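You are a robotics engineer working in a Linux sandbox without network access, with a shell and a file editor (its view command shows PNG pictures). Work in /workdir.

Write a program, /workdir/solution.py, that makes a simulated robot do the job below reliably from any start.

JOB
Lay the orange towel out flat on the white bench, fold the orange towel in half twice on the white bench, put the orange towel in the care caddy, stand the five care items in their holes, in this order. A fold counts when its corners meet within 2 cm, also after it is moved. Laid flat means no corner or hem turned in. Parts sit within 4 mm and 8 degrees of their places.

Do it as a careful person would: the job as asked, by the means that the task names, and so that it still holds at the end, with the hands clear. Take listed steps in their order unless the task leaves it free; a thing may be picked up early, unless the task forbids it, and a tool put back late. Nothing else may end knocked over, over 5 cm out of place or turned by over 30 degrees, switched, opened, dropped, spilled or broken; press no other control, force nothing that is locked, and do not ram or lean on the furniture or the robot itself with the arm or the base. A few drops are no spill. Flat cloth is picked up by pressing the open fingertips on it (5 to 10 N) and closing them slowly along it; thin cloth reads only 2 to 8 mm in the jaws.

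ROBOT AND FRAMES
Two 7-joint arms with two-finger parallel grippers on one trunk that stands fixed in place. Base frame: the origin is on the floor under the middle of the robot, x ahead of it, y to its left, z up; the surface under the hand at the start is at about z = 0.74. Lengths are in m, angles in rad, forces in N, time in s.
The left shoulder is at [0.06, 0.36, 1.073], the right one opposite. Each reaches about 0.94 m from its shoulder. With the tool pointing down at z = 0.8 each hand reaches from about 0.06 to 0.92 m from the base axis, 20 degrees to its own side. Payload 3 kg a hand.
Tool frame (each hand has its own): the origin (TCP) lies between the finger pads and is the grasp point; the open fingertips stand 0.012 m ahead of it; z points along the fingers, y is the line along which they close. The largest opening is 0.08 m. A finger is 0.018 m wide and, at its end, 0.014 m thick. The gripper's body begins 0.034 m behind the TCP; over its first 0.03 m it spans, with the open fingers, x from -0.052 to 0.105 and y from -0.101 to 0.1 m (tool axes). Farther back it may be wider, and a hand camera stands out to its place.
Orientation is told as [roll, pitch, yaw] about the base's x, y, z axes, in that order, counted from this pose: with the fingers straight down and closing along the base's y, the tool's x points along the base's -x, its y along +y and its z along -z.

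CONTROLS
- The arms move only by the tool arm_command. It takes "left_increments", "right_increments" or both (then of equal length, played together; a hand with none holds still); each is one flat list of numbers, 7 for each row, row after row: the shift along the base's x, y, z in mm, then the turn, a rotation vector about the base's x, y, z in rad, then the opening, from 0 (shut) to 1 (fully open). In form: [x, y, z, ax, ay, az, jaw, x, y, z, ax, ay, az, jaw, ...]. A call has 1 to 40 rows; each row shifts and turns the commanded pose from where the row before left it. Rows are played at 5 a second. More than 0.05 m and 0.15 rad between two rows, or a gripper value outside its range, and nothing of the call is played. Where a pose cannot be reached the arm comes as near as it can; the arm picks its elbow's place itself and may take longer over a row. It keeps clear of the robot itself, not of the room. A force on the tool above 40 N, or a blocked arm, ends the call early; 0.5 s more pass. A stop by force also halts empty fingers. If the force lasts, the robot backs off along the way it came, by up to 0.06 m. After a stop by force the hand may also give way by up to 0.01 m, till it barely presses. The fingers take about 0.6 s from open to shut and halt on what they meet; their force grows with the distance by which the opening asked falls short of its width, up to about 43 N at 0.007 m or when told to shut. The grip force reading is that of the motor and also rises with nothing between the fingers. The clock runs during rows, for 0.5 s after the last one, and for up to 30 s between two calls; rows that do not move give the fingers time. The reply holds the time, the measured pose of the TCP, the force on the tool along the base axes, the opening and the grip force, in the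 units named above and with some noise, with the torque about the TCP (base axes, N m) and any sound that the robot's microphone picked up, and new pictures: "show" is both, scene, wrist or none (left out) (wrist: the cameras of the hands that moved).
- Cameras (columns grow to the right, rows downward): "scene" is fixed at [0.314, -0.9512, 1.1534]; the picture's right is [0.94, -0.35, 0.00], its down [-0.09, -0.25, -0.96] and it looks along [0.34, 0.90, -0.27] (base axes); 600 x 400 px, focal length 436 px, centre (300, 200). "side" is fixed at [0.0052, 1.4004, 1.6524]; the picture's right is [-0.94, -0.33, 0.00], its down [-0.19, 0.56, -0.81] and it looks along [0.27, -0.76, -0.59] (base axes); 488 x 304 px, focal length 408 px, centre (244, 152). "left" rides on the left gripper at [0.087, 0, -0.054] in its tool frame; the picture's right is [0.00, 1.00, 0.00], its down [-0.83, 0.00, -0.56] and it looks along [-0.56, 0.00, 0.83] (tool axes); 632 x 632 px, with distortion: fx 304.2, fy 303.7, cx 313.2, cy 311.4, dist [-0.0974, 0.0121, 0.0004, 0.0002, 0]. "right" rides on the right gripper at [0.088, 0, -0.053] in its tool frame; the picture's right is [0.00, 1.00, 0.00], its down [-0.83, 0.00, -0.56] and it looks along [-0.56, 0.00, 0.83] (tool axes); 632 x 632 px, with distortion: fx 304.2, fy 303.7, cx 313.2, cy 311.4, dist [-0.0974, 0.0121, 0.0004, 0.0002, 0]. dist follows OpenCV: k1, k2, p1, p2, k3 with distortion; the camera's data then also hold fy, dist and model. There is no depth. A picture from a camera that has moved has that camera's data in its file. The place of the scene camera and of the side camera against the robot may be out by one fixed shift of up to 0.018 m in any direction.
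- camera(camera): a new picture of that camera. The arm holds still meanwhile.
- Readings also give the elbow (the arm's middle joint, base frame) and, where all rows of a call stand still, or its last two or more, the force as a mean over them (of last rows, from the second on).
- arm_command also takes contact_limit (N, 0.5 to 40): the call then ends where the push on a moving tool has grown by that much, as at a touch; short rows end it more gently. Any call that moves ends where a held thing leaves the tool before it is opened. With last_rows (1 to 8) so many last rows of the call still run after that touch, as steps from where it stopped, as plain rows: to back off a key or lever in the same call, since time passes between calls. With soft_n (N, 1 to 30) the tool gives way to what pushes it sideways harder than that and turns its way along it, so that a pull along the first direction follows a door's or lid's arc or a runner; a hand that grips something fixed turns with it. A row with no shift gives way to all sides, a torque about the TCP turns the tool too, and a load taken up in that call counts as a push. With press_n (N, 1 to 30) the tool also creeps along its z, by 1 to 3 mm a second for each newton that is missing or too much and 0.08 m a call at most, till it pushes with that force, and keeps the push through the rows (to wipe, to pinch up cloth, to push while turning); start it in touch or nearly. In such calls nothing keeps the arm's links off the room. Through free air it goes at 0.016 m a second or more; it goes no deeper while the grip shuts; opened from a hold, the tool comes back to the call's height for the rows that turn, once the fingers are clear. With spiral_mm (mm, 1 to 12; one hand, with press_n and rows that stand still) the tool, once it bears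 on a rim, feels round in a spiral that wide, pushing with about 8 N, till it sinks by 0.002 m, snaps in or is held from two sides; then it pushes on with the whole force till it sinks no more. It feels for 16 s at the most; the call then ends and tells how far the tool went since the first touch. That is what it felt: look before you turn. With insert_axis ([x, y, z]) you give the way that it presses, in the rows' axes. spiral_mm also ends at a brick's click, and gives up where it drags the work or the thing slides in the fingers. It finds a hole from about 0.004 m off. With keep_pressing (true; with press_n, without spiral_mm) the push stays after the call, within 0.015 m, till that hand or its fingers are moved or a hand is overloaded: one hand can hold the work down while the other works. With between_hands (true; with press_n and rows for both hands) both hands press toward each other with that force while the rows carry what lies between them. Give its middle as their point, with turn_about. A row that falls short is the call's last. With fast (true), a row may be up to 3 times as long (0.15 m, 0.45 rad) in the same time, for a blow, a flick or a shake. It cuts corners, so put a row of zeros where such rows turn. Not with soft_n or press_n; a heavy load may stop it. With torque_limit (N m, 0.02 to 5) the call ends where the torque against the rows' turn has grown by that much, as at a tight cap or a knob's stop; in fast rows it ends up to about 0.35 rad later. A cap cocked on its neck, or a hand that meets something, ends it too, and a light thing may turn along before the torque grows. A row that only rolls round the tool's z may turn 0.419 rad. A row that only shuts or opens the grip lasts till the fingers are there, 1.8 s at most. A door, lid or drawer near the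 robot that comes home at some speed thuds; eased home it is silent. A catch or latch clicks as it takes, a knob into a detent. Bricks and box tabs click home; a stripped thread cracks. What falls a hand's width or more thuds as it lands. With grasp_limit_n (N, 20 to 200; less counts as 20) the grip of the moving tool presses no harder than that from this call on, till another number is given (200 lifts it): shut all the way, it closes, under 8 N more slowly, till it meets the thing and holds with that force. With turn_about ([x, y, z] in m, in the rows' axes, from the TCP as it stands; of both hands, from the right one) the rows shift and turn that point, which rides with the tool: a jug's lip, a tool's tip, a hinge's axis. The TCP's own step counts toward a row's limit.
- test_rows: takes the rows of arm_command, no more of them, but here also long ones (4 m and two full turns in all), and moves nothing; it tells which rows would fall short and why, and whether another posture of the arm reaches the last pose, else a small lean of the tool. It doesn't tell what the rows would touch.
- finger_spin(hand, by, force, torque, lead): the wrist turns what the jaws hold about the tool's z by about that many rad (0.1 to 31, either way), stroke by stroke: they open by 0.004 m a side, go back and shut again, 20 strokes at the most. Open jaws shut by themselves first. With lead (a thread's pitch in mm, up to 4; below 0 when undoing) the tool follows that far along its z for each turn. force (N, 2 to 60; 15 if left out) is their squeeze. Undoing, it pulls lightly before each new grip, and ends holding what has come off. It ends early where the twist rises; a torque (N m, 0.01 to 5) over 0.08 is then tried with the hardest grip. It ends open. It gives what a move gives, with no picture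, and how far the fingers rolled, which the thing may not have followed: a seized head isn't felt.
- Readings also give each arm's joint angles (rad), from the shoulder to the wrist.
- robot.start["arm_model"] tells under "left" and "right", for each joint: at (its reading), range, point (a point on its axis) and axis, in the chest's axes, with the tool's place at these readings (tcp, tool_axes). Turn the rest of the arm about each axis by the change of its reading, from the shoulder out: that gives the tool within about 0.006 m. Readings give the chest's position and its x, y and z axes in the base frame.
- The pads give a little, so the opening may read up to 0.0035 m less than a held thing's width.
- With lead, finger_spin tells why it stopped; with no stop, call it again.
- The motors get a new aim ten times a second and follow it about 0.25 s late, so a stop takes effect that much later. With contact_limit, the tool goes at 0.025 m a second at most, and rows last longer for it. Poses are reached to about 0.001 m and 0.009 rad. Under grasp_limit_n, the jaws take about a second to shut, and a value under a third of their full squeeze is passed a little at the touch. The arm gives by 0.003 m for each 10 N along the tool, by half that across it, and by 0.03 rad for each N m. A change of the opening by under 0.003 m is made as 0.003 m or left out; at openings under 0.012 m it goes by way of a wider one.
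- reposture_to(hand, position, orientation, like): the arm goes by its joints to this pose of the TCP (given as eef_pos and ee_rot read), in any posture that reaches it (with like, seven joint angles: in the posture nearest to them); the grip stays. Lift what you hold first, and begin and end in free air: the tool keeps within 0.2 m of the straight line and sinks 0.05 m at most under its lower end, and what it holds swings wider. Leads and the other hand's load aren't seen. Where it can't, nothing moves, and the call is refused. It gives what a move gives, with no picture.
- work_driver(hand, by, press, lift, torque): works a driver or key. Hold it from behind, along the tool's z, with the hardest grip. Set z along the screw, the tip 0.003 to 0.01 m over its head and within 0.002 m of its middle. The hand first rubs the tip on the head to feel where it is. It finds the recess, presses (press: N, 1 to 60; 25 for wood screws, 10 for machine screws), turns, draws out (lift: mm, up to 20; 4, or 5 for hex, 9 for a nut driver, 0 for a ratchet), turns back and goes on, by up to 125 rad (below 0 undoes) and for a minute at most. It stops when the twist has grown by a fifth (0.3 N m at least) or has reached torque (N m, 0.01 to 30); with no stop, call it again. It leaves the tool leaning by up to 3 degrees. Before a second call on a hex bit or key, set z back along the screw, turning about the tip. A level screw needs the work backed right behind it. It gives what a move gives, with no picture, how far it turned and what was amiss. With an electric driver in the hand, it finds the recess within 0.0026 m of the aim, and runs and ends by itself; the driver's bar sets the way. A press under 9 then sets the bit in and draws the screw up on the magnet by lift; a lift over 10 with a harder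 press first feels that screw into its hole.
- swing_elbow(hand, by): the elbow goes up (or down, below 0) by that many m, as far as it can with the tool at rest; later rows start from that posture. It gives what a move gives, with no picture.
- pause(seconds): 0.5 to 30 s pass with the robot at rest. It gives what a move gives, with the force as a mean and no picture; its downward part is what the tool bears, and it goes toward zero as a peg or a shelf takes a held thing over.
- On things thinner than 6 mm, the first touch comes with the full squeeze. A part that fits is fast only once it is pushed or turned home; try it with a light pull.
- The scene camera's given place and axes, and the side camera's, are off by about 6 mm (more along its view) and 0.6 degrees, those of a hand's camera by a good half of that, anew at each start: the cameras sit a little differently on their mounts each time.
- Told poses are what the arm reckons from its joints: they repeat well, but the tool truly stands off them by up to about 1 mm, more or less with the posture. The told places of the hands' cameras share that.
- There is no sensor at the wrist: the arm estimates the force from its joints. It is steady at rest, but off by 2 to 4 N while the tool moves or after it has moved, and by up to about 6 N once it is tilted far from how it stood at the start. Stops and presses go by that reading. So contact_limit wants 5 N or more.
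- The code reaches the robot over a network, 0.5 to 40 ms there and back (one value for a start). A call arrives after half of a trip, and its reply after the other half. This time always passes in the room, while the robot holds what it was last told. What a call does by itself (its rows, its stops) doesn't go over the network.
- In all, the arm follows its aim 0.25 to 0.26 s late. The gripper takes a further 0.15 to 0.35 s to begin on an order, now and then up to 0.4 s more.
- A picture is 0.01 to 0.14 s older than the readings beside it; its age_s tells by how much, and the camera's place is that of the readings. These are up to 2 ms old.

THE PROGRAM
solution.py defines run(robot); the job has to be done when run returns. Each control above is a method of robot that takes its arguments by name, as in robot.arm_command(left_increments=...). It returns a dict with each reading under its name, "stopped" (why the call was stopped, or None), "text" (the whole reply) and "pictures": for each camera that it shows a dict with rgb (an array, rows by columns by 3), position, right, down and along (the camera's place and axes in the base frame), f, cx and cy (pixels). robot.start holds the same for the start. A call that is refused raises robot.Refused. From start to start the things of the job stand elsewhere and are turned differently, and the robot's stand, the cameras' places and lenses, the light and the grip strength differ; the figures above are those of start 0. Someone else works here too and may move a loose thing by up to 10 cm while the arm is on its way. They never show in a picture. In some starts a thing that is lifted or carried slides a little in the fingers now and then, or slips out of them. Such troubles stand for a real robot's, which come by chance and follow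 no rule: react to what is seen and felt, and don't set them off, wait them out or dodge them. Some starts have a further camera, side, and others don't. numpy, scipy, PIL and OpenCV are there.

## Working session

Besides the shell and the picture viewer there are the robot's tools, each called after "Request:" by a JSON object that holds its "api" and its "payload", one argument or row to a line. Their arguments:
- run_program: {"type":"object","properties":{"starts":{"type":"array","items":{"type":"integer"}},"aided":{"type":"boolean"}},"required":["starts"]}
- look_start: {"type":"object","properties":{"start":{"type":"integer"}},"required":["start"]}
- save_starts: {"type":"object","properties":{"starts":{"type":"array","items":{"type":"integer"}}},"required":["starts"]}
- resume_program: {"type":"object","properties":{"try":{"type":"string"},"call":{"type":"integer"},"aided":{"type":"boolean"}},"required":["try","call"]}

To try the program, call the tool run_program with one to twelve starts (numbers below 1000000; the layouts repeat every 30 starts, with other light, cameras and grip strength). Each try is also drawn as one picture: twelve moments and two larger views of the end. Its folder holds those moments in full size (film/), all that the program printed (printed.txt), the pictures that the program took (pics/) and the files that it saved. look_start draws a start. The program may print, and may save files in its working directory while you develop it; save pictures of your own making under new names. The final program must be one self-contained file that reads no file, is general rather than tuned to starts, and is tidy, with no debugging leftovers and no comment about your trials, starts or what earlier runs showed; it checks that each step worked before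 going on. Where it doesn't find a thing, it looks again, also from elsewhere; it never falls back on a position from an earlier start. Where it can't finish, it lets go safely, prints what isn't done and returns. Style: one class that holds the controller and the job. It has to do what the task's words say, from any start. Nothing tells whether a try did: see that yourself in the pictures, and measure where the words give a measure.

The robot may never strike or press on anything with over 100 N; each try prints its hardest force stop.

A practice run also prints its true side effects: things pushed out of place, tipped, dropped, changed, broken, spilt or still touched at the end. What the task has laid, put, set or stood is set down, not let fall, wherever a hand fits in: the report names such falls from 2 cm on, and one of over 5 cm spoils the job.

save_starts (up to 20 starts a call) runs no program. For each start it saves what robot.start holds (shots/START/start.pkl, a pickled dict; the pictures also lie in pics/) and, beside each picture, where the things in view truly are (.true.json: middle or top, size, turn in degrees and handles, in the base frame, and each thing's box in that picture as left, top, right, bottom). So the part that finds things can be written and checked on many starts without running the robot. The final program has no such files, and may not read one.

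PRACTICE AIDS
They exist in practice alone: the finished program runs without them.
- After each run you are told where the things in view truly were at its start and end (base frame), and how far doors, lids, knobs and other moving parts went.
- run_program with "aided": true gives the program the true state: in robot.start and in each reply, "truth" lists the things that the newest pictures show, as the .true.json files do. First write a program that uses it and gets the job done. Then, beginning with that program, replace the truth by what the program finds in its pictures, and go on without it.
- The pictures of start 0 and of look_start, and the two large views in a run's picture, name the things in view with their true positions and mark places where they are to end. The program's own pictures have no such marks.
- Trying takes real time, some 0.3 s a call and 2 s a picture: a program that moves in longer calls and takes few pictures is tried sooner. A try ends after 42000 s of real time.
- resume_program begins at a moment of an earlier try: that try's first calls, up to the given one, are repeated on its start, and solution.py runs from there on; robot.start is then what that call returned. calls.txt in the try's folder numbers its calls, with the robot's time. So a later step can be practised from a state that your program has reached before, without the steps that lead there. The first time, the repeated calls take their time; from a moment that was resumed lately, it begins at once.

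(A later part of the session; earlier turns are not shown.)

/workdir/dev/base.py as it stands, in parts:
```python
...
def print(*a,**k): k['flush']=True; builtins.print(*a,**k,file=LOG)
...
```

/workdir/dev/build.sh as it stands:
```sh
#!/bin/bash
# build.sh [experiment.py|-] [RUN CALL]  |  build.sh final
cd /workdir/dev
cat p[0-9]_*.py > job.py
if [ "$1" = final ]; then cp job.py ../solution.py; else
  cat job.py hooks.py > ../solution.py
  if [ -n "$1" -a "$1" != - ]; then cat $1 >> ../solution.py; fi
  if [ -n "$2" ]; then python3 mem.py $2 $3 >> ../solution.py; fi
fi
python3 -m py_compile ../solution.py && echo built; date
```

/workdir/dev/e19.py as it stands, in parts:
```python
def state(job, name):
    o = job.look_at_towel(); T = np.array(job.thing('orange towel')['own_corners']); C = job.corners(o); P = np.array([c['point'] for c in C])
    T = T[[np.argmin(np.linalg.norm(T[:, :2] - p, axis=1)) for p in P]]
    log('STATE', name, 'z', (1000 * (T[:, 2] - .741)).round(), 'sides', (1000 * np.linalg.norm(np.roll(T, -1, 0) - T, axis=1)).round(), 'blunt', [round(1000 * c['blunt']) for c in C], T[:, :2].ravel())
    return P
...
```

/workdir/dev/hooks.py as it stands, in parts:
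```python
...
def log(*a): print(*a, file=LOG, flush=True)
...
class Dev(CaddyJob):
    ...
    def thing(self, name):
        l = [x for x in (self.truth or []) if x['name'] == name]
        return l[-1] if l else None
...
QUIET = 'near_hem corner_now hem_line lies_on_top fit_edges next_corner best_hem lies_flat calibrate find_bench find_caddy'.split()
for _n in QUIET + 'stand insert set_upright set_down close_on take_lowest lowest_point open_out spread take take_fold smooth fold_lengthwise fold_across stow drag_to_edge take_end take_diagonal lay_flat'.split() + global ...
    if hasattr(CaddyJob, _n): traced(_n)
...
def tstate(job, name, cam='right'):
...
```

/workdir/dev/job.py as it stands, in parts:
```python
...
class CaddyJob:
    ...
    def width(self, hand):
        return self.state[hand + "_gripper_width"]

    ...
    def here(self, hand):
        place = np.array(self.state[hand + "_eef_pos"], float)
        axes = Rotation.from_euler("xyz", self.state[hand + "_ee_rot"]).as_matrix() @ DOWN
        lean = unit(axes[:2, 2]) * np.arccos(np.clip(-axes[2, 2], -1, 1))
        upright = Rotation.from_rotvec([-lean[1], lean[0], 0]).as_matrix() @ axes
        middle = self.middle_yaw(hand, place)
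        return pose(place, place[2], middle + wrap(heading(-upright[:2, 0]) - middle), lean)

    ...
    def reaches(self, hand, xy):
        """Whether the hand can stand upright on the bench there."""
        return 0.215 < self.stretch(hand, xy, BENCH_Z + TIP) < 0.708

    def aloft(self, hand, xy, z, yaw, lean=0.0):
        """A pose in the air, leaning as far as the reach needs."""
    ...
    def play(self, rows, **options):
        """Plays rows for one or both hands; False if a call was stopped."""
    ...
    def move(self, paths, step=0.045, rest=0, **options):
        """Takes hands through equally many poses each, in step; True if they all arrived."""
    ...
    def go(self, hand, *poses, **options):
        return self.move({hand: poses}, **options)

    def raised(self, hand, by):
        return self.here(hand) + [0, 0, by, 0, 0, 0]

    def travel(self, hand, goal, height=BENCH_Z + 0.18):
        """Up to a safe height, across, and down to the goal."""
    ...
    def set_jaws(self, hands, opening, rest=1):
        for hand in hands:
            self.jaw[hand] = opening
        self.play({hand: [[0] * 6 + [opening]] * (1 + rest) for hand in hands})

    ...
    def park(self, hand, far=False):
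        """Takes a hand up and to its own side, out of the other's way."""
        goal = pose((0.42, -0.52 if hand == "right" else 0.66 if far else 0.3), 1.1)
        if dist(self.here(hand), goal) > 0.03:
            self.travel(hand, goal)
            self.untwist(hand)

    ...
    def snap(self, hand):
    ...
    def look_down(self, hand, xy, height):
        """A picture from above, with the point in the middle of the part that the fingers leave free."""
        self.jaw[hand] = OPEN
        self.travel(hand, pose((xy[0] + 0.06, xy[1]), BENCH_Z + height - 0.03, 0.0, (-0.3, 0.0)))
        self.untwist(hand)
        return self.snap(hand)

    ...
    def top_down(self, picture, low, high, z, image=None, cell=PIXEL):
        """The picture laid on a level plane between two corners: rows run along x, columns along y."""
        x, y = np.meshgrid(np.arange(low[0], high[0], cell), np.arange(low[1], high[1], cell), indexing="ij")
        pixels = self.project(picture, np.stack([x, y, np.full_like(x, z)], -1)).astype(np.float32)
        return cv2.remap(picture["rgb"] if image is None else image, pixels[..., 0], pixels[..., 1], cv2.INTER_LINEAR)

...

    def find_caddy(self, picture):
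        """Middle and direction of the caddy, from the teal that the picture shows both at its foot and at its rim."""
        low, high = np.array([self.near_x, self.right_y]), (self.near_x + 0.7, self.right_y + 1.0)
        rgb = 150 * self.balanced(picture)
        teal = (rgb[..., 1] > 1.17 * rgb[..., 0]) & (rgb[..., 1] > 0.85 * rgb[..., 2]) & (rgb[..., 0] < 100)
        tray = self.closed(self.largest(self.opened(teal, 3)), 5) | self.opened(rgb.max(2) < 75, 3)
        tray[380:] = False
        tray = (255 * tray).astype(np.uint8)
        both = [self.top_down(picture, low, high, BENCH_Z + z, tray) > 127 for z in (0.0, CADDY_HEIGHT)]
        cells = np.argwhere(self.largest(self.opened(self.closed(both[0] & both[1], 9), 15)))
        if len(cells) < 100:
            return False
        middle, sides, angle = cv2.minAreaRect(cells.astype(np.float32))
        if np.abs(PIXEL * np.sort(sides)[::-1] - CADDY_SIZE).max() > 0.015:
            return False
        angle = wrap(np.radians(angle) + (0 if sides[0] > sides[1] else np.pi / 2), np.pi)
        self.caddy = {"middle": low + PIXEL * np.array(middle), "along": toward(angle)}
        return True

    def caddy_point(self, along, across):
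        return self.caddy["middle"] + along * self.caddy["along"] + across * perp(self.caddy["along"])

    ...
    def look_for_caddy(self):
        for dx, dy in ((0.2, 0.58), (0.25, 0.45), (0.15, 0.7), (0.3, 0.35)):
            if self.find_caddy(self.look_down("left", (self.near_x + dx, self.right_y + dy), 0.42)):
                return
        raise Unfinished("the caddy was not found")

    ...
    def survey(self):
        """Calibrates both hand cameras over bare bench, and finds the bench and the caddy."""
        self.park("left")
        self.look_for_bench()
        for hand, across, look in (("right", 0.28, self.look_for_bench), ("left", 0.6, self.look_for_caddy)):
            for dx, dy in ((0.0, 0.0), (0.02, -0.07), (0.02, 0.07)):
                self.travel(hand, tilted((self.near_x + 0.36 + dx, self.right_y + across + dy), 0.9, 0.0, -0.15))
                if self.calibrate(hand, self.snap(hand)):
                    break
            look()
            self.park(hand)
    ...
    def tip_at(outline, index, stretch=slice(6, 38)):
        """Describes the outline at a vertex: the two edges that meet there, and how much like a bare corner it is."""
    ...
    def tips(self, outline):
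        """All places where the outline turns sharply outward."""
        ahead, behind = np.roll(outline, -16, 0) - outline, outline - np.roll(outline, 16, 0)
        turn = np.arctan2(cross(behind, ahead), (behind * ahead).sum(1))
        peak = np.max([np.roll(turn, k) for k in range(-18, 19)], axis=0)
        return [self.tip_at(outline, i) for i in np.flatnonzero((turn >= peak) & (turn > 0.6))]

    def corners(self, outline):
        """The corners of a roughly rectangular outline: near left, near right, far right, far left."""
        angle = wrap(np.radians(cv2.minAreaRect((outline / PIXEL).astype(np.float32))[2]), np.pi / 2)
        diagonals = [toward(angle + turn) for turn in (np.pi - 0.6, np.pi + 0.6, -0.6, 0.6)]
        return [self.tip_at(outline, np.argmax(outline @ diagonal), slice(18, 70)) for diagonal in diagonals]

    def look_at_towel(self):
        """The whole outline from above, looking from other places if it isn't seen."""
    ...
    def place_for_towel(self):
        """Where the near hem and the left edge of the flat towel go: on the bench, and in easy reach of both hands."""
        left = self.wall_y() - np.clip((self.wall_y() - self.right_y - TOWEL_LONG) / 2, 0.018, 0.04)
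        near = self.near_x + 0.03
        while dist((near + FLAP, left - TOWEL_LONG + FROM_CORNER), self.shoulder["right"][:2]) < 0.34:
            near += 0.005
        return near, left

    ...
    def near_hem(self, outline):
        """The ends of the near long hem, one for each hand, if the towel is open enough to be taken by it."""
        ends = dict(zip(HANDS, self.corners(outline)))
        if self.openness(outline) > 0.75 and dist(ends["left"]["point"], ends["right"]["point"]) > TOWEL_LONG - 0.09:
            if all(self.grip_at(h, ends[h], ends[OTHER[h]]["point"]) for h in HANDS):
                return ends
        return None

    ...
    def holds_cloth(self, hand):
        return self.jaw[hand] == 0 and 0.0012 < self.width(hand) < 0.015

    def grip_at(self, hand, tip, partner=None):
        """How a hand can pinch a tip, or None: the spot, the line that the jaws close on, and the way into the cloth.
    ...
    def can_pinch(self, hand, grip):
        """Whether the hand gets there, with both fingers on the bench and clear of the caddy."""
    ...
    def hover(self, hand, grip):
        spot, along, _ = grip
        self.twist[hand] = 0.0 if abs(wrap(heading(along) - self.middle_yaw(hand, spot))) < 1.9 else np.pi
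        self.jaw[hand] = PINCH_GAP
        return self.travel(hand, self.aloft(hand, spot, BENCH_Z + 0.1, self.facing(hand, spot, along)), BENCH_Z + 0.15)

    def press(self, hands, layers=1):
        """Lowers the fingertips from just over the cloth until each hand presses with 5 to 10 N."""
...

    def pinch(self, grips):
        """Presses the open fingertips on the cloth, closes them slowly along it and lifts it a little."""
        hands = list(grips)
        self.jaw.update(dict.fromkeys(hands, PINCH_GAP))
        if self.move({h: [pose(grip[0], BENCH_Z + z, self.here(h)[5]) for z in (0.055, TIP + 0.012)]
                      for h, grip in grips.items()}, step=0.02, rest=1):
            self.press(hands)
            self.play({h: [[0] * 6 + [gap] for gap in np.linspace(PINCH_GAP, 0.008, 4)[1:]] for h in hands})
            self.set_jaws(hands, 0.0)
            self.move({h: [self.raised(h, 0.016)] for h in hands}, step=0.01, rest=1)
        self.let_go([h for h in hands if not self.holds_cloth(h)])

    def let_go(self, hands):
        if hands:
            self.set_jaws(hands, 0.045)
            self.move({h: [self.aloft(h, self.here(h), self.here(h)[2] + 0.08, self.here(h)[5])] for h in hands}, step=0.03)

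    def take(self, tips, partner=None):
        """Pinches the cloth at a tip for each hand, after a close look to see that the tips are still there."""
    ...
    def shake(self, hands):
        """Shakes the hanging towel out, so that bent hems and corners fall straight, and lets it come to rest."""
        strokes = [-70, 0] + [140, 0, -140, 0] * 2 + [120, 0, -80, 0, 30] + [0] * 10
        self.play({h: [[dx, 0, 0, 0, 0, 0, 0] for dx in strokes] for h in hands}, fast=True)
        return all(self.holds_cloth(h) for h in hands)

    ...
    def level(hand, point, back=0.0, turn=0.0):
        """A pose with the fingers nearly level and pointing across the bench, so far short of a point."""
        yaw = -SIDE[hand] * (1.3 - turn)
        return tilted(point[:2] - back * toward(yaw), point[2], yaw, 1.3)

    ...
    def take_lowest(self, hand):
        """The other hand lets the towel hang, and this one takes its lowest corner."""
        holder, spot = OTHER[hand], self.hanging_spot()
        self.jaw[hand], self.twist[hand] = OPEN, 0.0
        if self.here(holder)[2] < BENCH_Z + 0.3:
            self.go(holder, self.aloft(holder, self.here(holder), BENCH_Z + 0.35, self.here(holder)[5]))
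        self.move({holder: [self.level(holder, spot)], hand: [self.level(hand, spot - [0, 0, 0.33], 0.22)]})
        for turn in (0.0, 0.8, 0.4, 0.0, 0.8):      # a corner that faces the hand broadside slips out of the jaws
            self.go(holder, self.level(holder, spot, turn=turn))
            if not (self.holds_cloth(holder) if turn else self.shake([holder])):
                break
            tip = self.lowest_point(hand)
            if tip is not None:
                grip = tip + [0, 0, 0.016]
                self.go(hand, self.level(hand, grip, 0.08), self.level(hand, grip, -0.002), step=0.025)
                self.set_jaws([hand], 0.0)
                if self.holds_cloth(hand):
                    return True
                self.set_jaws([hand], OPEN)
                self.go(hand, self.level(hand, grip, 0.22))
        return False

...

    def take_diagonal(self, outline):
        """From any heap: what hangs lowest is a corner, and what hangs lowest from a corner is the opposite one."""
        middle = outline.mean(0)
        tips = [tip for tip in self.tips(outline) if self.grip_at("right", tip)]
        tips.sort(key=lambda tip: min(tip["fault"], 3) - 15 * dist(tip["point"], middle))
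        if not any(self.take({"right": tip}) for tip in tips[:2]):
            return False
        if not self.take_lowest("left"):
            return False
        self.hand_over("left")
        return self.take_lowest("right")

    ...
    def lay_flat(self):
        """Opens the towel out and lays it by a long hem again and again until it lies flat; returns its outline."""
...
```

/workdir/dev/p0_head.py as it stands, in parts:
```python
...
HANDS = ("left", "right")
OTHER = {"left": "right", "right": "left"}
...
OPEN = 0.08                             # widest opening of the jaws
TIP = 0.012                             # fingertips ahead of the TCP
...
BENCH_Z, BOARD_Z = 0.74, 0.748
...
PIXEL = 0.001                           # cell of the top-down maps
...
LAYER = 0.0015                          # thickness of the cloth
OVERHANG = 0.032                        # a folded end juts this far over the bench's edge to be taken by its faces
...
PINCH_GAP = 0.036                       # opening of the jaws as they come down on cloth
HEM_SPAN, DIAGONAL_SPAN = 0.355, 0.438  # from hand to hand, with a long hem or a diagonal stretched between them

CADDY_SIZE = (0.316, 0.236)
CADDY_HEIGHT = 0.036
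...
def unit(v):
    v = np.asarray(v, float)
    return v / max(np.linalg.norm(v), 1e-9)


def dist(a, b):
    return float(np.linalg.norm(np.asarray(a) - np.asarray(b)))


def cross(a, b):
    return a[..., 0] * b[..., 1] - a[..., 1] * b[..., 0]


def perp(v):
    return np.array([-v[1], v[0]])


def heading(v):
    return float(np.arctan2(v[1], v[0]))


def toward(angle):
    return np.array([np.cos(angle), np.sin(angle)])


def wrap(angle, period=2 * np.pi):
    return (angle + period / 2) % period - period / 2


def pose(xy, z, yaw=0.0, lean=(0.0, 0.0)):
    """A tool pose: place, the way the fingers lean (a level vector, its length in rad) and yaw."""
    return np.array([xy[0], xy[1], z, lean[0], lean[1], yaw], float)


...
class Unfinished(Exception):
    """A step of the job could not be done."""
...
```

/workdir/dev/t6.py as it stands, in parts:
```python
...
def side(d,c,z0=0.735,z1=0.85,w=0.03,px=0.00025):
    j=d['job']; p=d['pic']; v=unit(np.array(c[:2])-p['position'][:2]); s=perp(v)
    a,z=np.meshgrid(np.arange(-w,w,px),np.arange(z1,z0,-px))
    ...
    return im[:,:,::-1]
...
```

```bash
cd /workdir/dev; cp p3_fold.py old_p3_v1.txt; cp p2_towel.py old_p2_v5.txt; python3 - <<'E'
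import re
def sub(f,a,b,n=1):
    s=open(f).read(); assert s.count(a)>=1,(f,a); open(f,'w').write(s.replace(a,b) if n==0 else s.replace(a,b,n))
sub('p0_head.py',"CADDY_SIZE = (0.316","ELBOW_ROOM = 0.39                       # nearer to its shoulder than this, an arm is too folded to press gently\n\nCADDY_SIZE = (0.316")
sub('p0_head.py',"stretched between them\n\nELBOW","stretched between them\nELBOW")
sub('p2_towel.py','self.shoulder["right"][:2]) < 0.34:','self.shoulder["right"][:2]) < ELBOW_ROOM:')
sub('p2_towel.py','''    def pinch(self, grips):''','''    def pinch(self, grips, layers=1):''')
sub('p2_towel.py','''            self.press(hands)
''','''            self.press(hands, layers)
''')
sub('p2_towel.py','''        if self.here(holder)[2] < BENCH_Z + 0.3:
            self.go(holder, self.aloft(holder, self.here(holder), BENCH_Z + 0.35, self.here(holder)[5]))
        self.move({holder: [self.level(holder, spot)], hand: [self.level(hand, spot - [0, 0, 0.33], 0.22)]})
        for turn in (0.0, 0.8, 0.4, 0.0, 0.8):      # a corner that faces the hand broadside slips out of the jaws
            self.go(holder, self.level(holder, spot, turn=turn))
            if not (self.holds_cloth(holder) if turn else self.shake([holder])):
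                break
''','''        if self.here(holder)[2] < BENCH_Z + 0.3:
            self.go(holder, self.aloft(holder, self.here(holder), BENCH_Z + 0.4, self.here(holder)[5]))
        for turn in (0.0, 0.8, 0.4, 0.0, 0.8):      # a corner that faces the hand broadside slips out of the jaws
            if not turn:                            # shaken just over the bench, it cannot be flung off it
                self.move({holder: [self.level(holder, spot + [0.03, 0, -0.2])],
                           hand: [self.level(hand, spot - [0, 0, 0.33], 0.24)]})
                self.shake([holder])
            self.go(holder, self.level(holder, spot, turn=turn))
            if not self.holds_cloth(holder):
                break
''')
sub('p2_towel.py','''        tips.sort(key=lambda tip: min(tip["fault"], 3) - 15 * dist(tip["point"], middle))
        if not any(self.take({"right": tip}) for tip in tips[:2]):
            return False
''','''        tips.sort(key=lambda tip: min(tip["fault"], 3) - 15 * dist(tip["point"], middle)
                  + 5 * (dist(tip["point"], self.shoulder["right"][:2]) < ELBOW_ROOM - 0.02))
        if not (any(self.take({"right": tip}) for tip in tips[:2]) or self.take_middle()):
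            return False
''')
sub('p2_towel.py','''    def take_diagonal(self, outline):''','''    def take_middle(self):
        """The right hand pinches the towel far from its edges: for one that offers no tip, or lies in the caddy."""
        outline, along, options = self.look_at_towel(), self.caddy["along"], []
        polygon = (outline[::4] / PIXEL).astype(np.float32)
        for spot in product(*(np.arange(low, high, 0.01) for low, high in zip(outline.min(0), outline.max(0)))):
            grip, offset = (np.array(spot), perp(along), None), spot - self.caddy_point(-0.03, 0)
            inside = max(abs(offset @ along), abs(cross(along, offset))) < 0.075 and self.reaches("right", spot)
            if inside or self.can_pinch("right", grip):
                options.append((cv2.pointPolygonTest(polygon, tuple(grip[0] / PIXEL), True), grip, 6 if inside else 2))
        if options:
            _, grip, layers = max(options, key=lambda option: option[0])
            self.park("left", far=True)
            if self.hover("right", grip):
                self.pinch({"right": grip}, layers)
        return self.holds_cloth("right")

    def take_diagonal(self, outline):''')
sub('p1_motion.py','''    def find_caddy(self, picture):''','''    def measure_edge(self):
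        """The bench's right edge once more, from close by: things are taken there with little room to spare."""
        low = np.array([self.near_x + 0.2, self.right_y - 0.025])
        view = self.top_down(self.look_down("right", low + 0.025, 0.18), low, low + 0.05, BENCH_Z)
        profile = gaussian_filter1d(np.median(view.min(2), axis=0), 1.0, order=1)
        if profile.max() > 5:
            self.right_y = low[1] + PIXEL * np.argmax(profile)

    def find_caddy(self, picture):''')
sub('p1_motion.py','''        for hand, across, look in (("right", 0.28, self.look_for_bench), ("left", 0.6, self.look_for_caddy)):''','''        for hand, across, look in (("right", 0.28, self.measure_edge), ("left", 0.6, self.look_for_caddy)):''')
E
cat > p3_fold.py <<'E'
    # ------------------------------------------------------------------ folding and stowing

    def fold_path(self, start, goal, marks):
        """Carries the hands to fractions of the way from start to goal, at heights over the bench."""
        self.move({h: [self.aloft(h, start[h][:2] + part * (goal[h][:2] - start[h][:2]), BENCH_Z + TIP + z,
                                  start[h][5] + part * (goal[h][2] - start[h][5])) for part, z in marks] for h in goal},
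                  step=0.02, rest=1)
        return all(self.holds_cloth(h) for h in goal)

    def drop_hem(self, hands):
        self.let_go(hands)

    def corner_now(self, hand, corner):
        """A corner on the bench by a picture from where the hand stands."""
        outline = self.outline(self.snap(hand), corner["apex"], 0.11)
        if outline is not None:
            near = np.flatnonzero(np.linalg.norm(outline - corner["apex"], axis=1) < 0.055)
            if len(near):
                seen = self.tip_at(outline, near[np.argmin(outline[near] @ corner["inward"])], slice(20, 55))
                if abs(seen["angle"] - 90) < 15 and dist(seen["apex"], corner["apex"]) < 0.05:
                    return seen
        return corner

    def fold_lengthwise(self, outline):
        """Both hands carry the near hem over to the far one, which they keep in sight."""
        near, far = self.near_hem(outline), dict(zip(HANDS, self.corners(outline)[:1:-1]))
        grips = {h: self.grip_at(h, near[h], near[OTHER[h]]["point"]) for h in HANDS}
        if not self.take(near):
            return False
        start = {h: self.here(h) for h in HANDS}
        for leg, marks in enumerate((((0.17, 0.06), (0.5, 0.11)), ((0.8, 0.07), (0.88, 0.05)), ((1.0, self.H1),))):
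            far = {h: self.corner_now(h, far[h]) for h in HANDS} if leg else far
            along = unit(far["left"]["apex"] - far["right"]["apex"])
            goal = {h: np.r_[far[h]["apex"] + (grips[h][0] - near[h]["point"]) @ along * along + self.F1 * perp(along),
                             start[h][5] + wrap(heading(along) - start[h][5], np.pi)] for h in HANDS}
            if not self.fold_path(start, goal, marks):
                return False
        self.drop_hem(HANDS)
        return True

    @staticmethod
    def ends_of(outline):
        """The middles of the folded towel's right and left end, and its widths there."""
        along = perp(toward(wrap(np.radians(cv2.minAreaRect((outline / PIXEL).astype(np.float32))[2]), np.pi / 2)))
        u, v = outline @ along, outline @ perp(along)
        middles, widths = [], []
        for depth in (u - u.min(), u.max() - u):
            sides = v[np.abs(depth - min(0.035, depth.max() / 2)) < 0.01]
            middle = (sides.max() + sides.min()) / 2
            end = u[(depth < depth.max() / 2) & (np.abs(v - middle) < 0.35 * np.ptp(sides))]
            middles.append((np.median(end) if len(end) else u[np.argmin(depth)]) * along + middle * perp(along))
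            widths.append(np.ptp(sides))
        return *middles, widths

    def end_now(self, picture, middle, way):
        """The middle of an end of the folded towel, moved along the towel to where a close picture shows it."""
        outline = self.outline(picture, middle, 0.08)
        if outline is not None:
            u, v = (outline - middle) @ way, cross(way, outline - middle)
            seen = u[(np.abs(u) < 0.035) & (np.abs(v) < 0.05)]
            if len(seen) > 40:
                return middle + np.median(seen) * way
        return middle

    def slide_to_edge(self, outline, layers):
        """Slides the folded towel until its right end juts over the bench's edge; the middles of its ends, or None."""
        right, left, _ = self.ends_of(outline)
        length = dist(self.end_now(self.look_down("right", right, 0.2), right, unit(left - right)), left)
        for _ in range(4):
            way = unit(left - right)
            right, yaw = left - length * way, heading(-perp(way))
            pull = (right[1] - self.right_y + OVERHANG) / way[1]
            if abs(pull) < 0.005:
                return right, left
            spot = right + (0.065 - min(pull, 0)) * way
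            self.jaw["right"] = PINCH_GAP
            self.travel("right", pose(spot, BENCH_Z + 0.07, yaw), BENCH_Z + 0.1)
            if self.go("right", pose(spot, BENCH_Z + TIP + 0.012 + LAYER * layers, yaw), step=0.02, rest=1):
                self.press(["right"], layers)
                self.go("right", self.here("right") - np.r_[(pull + 0.003 * np.sign(pull)) * way, 0, 0, 0, 0], step=0.008)
            self.go("right", self.raised("right", 0.06), step=0.02)
            right, left, _ = self.ends_of(self.look_at_towel())
        return None

    def take_end(self, right, way, layers):
        """Takes the end that juts over the edge by its faces: the lower finger comes up under it along the bench's side."""
        edge, yaw, lean = right + (self.right_y - right[1]) / way[1] * way, heading(-perp(way)), 1.1 * way

        def at(out, z):
            return pose(edge - out * way, BENCH_Z + z, yaw, lean)

        self.jaw["right"] = OPEN
        self.travel("right", at(0.06, 0.1))
        if self.go("right", at(0.055, -0.003), step=0.03) and self.go("right", at(0.001, -0.003), step=0.01, contact_limit=10):
            shift = 1000 * (at(0.018, 0.008) - self.here("right"))[:3] / 6
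            self.play({"right": [[*shift, 0, 0, 0, gap] for gap in np.linspace(OPEN, 0.014, 7)[1:]]})
            self.set_jaws(["right"], 0.0)
        if self.holds_cloth("right") and self.width("right") > 0.0014 + 0.0004 * layers:
            return True
        self.set_jaws(["right"], 0.05)
        self.go("right", at(0.07, 0.008), at(0.07, 0.15), step=0.03)
        return False

    def fold_across(self, outline):
        """The right hand carries the right end of the strip over to the left one."""
        ends = self.slide_to_edge(outline, 2)
        if ends is None:
            return False
        (right, left), way = ends, unit(ends[1] - ends[0])
        if not self.take_end(right, way, 2):
            return False
        at = self.here("right")
        flap = (at[:2] - right) @ way + TIP + self.F2
        self.go("right", pose(at[:2] + 0.025 * way, BENCH_Z + 0.06, at[5], 0.6 * way), step=0.015)
        for leg, marks in enumerate((((0.2, 0.09), (0.5, 0.15), (0.8, 0.09), (0.88, 0.06)), ((1.0, self.H2),))):
            left = self.end_now(self.snap("right"), left, way) if leg else left
            if not self.fold_path({"right": at}, {"right": np.r_[left - flap * way, at[5]]}, marks):
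                return False
        self.drop_hem(["right"])
        return True

    def stow(self, outline):
        """Lifts the packet by its fold, trails it over the rack and lays it in the caddy's compartment."""
        self.look_for_caddy()
        self.park("left", far=True)
        ends = self.slide_to_edge(outline, 4)
        if ends is None:
            return False
        way, along = unit(ends[1] - ends[0]), self.caddy["along"]
        if not self.take_end(ends[0], way, 4):
            return False
        at = self.here("right")
        self.go("right", *(pose(at[:2] + shift * way, BENCH_Z + z, at[5], lean * way)
                           for shift, z, lean in ((0.0, 0.06, 0.7), (0.04, 0.16, 0.2), (0.12, 0.26, 0.0))), step=0.02)
        for marks, step in ((((0.19, 0.26), (0.19, 0.205)), 0.025),
                            (((0.08, 0.18), (0.0, 0.12), (-0.075, 0.07), (-0.102, 0.055), (-0.1, 0.016 + self.H3)), 0.015)):
            if not self.holds_cloth("right"):
                return False
            self.go("right", *(self.aloft("right", self.caddy_point(s, 0), BENCH_Z + z, heading(perp(along)))
                               for s, z in marks), step=step, rest=3)
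        self.drop_hem(["right"])
        return True

E
cat > e22.py <<'E'
RNG = np.random.default_rng()
def corners_now(job):
    return np.array(job.thing('orange towel')['own_corners'])[job.T0]
def worst(job, pairs):
    T = corners_now(job); return max(dist(T[a], T[b]) for a, b in pairs)
def experiment(job):
    job.survey(); log('EDGE', job.right_y)
    orig = Dev.look_at_towel; cap = [620]
    def limited(self, *a):
        if self.state['time_s'] > cap[0]: raise Unfinished('time')
        return orig(self, *a)
    Dev.look_at_towel = limited
    fp = Dev.fold_path
    def w(self, start, goal, marks):
        r = fp(self, start, goal, marks)
        if marks[-1][0] == 1:
            for h in goal: self.snap(h)
            tstate(self, 'carried', None)
        return r
    Dev.fold_path = w
    def drop_hem(self, hands):
        at = {h: self.here(h) for h in hands}; ws = {h: (1000 * self.width(h), self.state[h + '_gripper_force']) for h in hands}
        gap = {h: RNG.choice([.014, .028, .045]) for h in hands}
        self.jaw.update(gap); self.play({h: [[0] * 6 + [gap[h]]] * 3 for h in hands})
        self.move({h: [self.aloft(h, at[h], at[h][2] + z, at[h][5]) for z in (0.025, 0.08)] for h in hands}, step=0.02)
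        for h in hands: self.snap(h)
        for h in hands: log('DROP', self.stage, h, 'gap %.0f w %.1f g %.0f' % (1000 * gap[h], *ws[h]), 'at', at[h])
    Dev.drop_hem = drop_hem
    while True:
        cap[0] = 760
        o = job.lay_flat(); tstate(job, 'flat', None); print('FLAT at', job.state['time_s']); cap[0] = 1100
        job.H1 = RNG.choice([.008, .014, .02, .028]); job.F1 = .014 + .4 * (job.H1 - .008)
        job.H2 = RNG.choice([.014, .022, .032]); job.F2 = -.005 + .4 * (job.H2 - .014); job.H3 = RNG.choice([.012, .02])
        log('PARAMS', job.H1, job.F1, job.H2, job.F2, job.H3)
        job.stage = 1
        if not job.fold_lengthwise(o): continue
        tstate(job, 'fold1', None); T = corners_now(job)
        job.park('left')
        for c in (3, 2): job.look_down('right', T[c, :2], 0.2)
        o = job.look_at_towel(); log('ENDS', job.ends_of(o)); e = worst(job, ((0, 3), (1, 2))); print('fold1 %.0f' % (1000 * e))
        if e > 0.035: continue
        job.stage = 2
        if not job.fold_across(o): continue
        job.look_down('right', corners_now(job)[3, :2], 0.2)
        o = job.look_at_towel(); tstate(job, 'fold2', None); log('ENDS', job.ends_of(o)); e = worst(job, combinations(range(4), 2)); print('fold2 %.0f' % (1000 * e))
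        if e > 0.06: continue
        job.stage = 3
        if not job.stow(o): continue
        job.look_down('right', corners_now(job)[3, :2], 0.2)
        job.look_down('right', job.caddy_point(-0.03, 0), 0.35); tstate(job, 'stowed', None); print('stowed %.0f' % (1000 * worst(job, combinations(range(4), 2))))
        if job.state['time_s'] > 600: return
E
sed -i 's/drag_to_edge take_end/slide_to_edge take_end take_middle/; s/QUIET = .near_hem corner_now/QUIET = '"'"'near_hem end_now corner_now/' hooks.py; ./build.sh e22.py; python3 -m pyflakes job.py 2>/dev/null | head; grep -n "ELBOW" job.py
```

```text
built
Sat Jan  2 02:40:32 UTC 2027
29:ELBOW_ROOM = 0.39                       # nearer to its shoulder than this, an arm is too folded to press gently
472:        while dist((near + FLAP, left - TOWEL_LONG + FROM_CORNER), self.shoulder["right"][:2]) < ELBOW_ROOM:
786:                  + 5 * (dist(tip["point"], self.shoulder["right"][:2]) < ELBOW_ROOM - 0.02))
```

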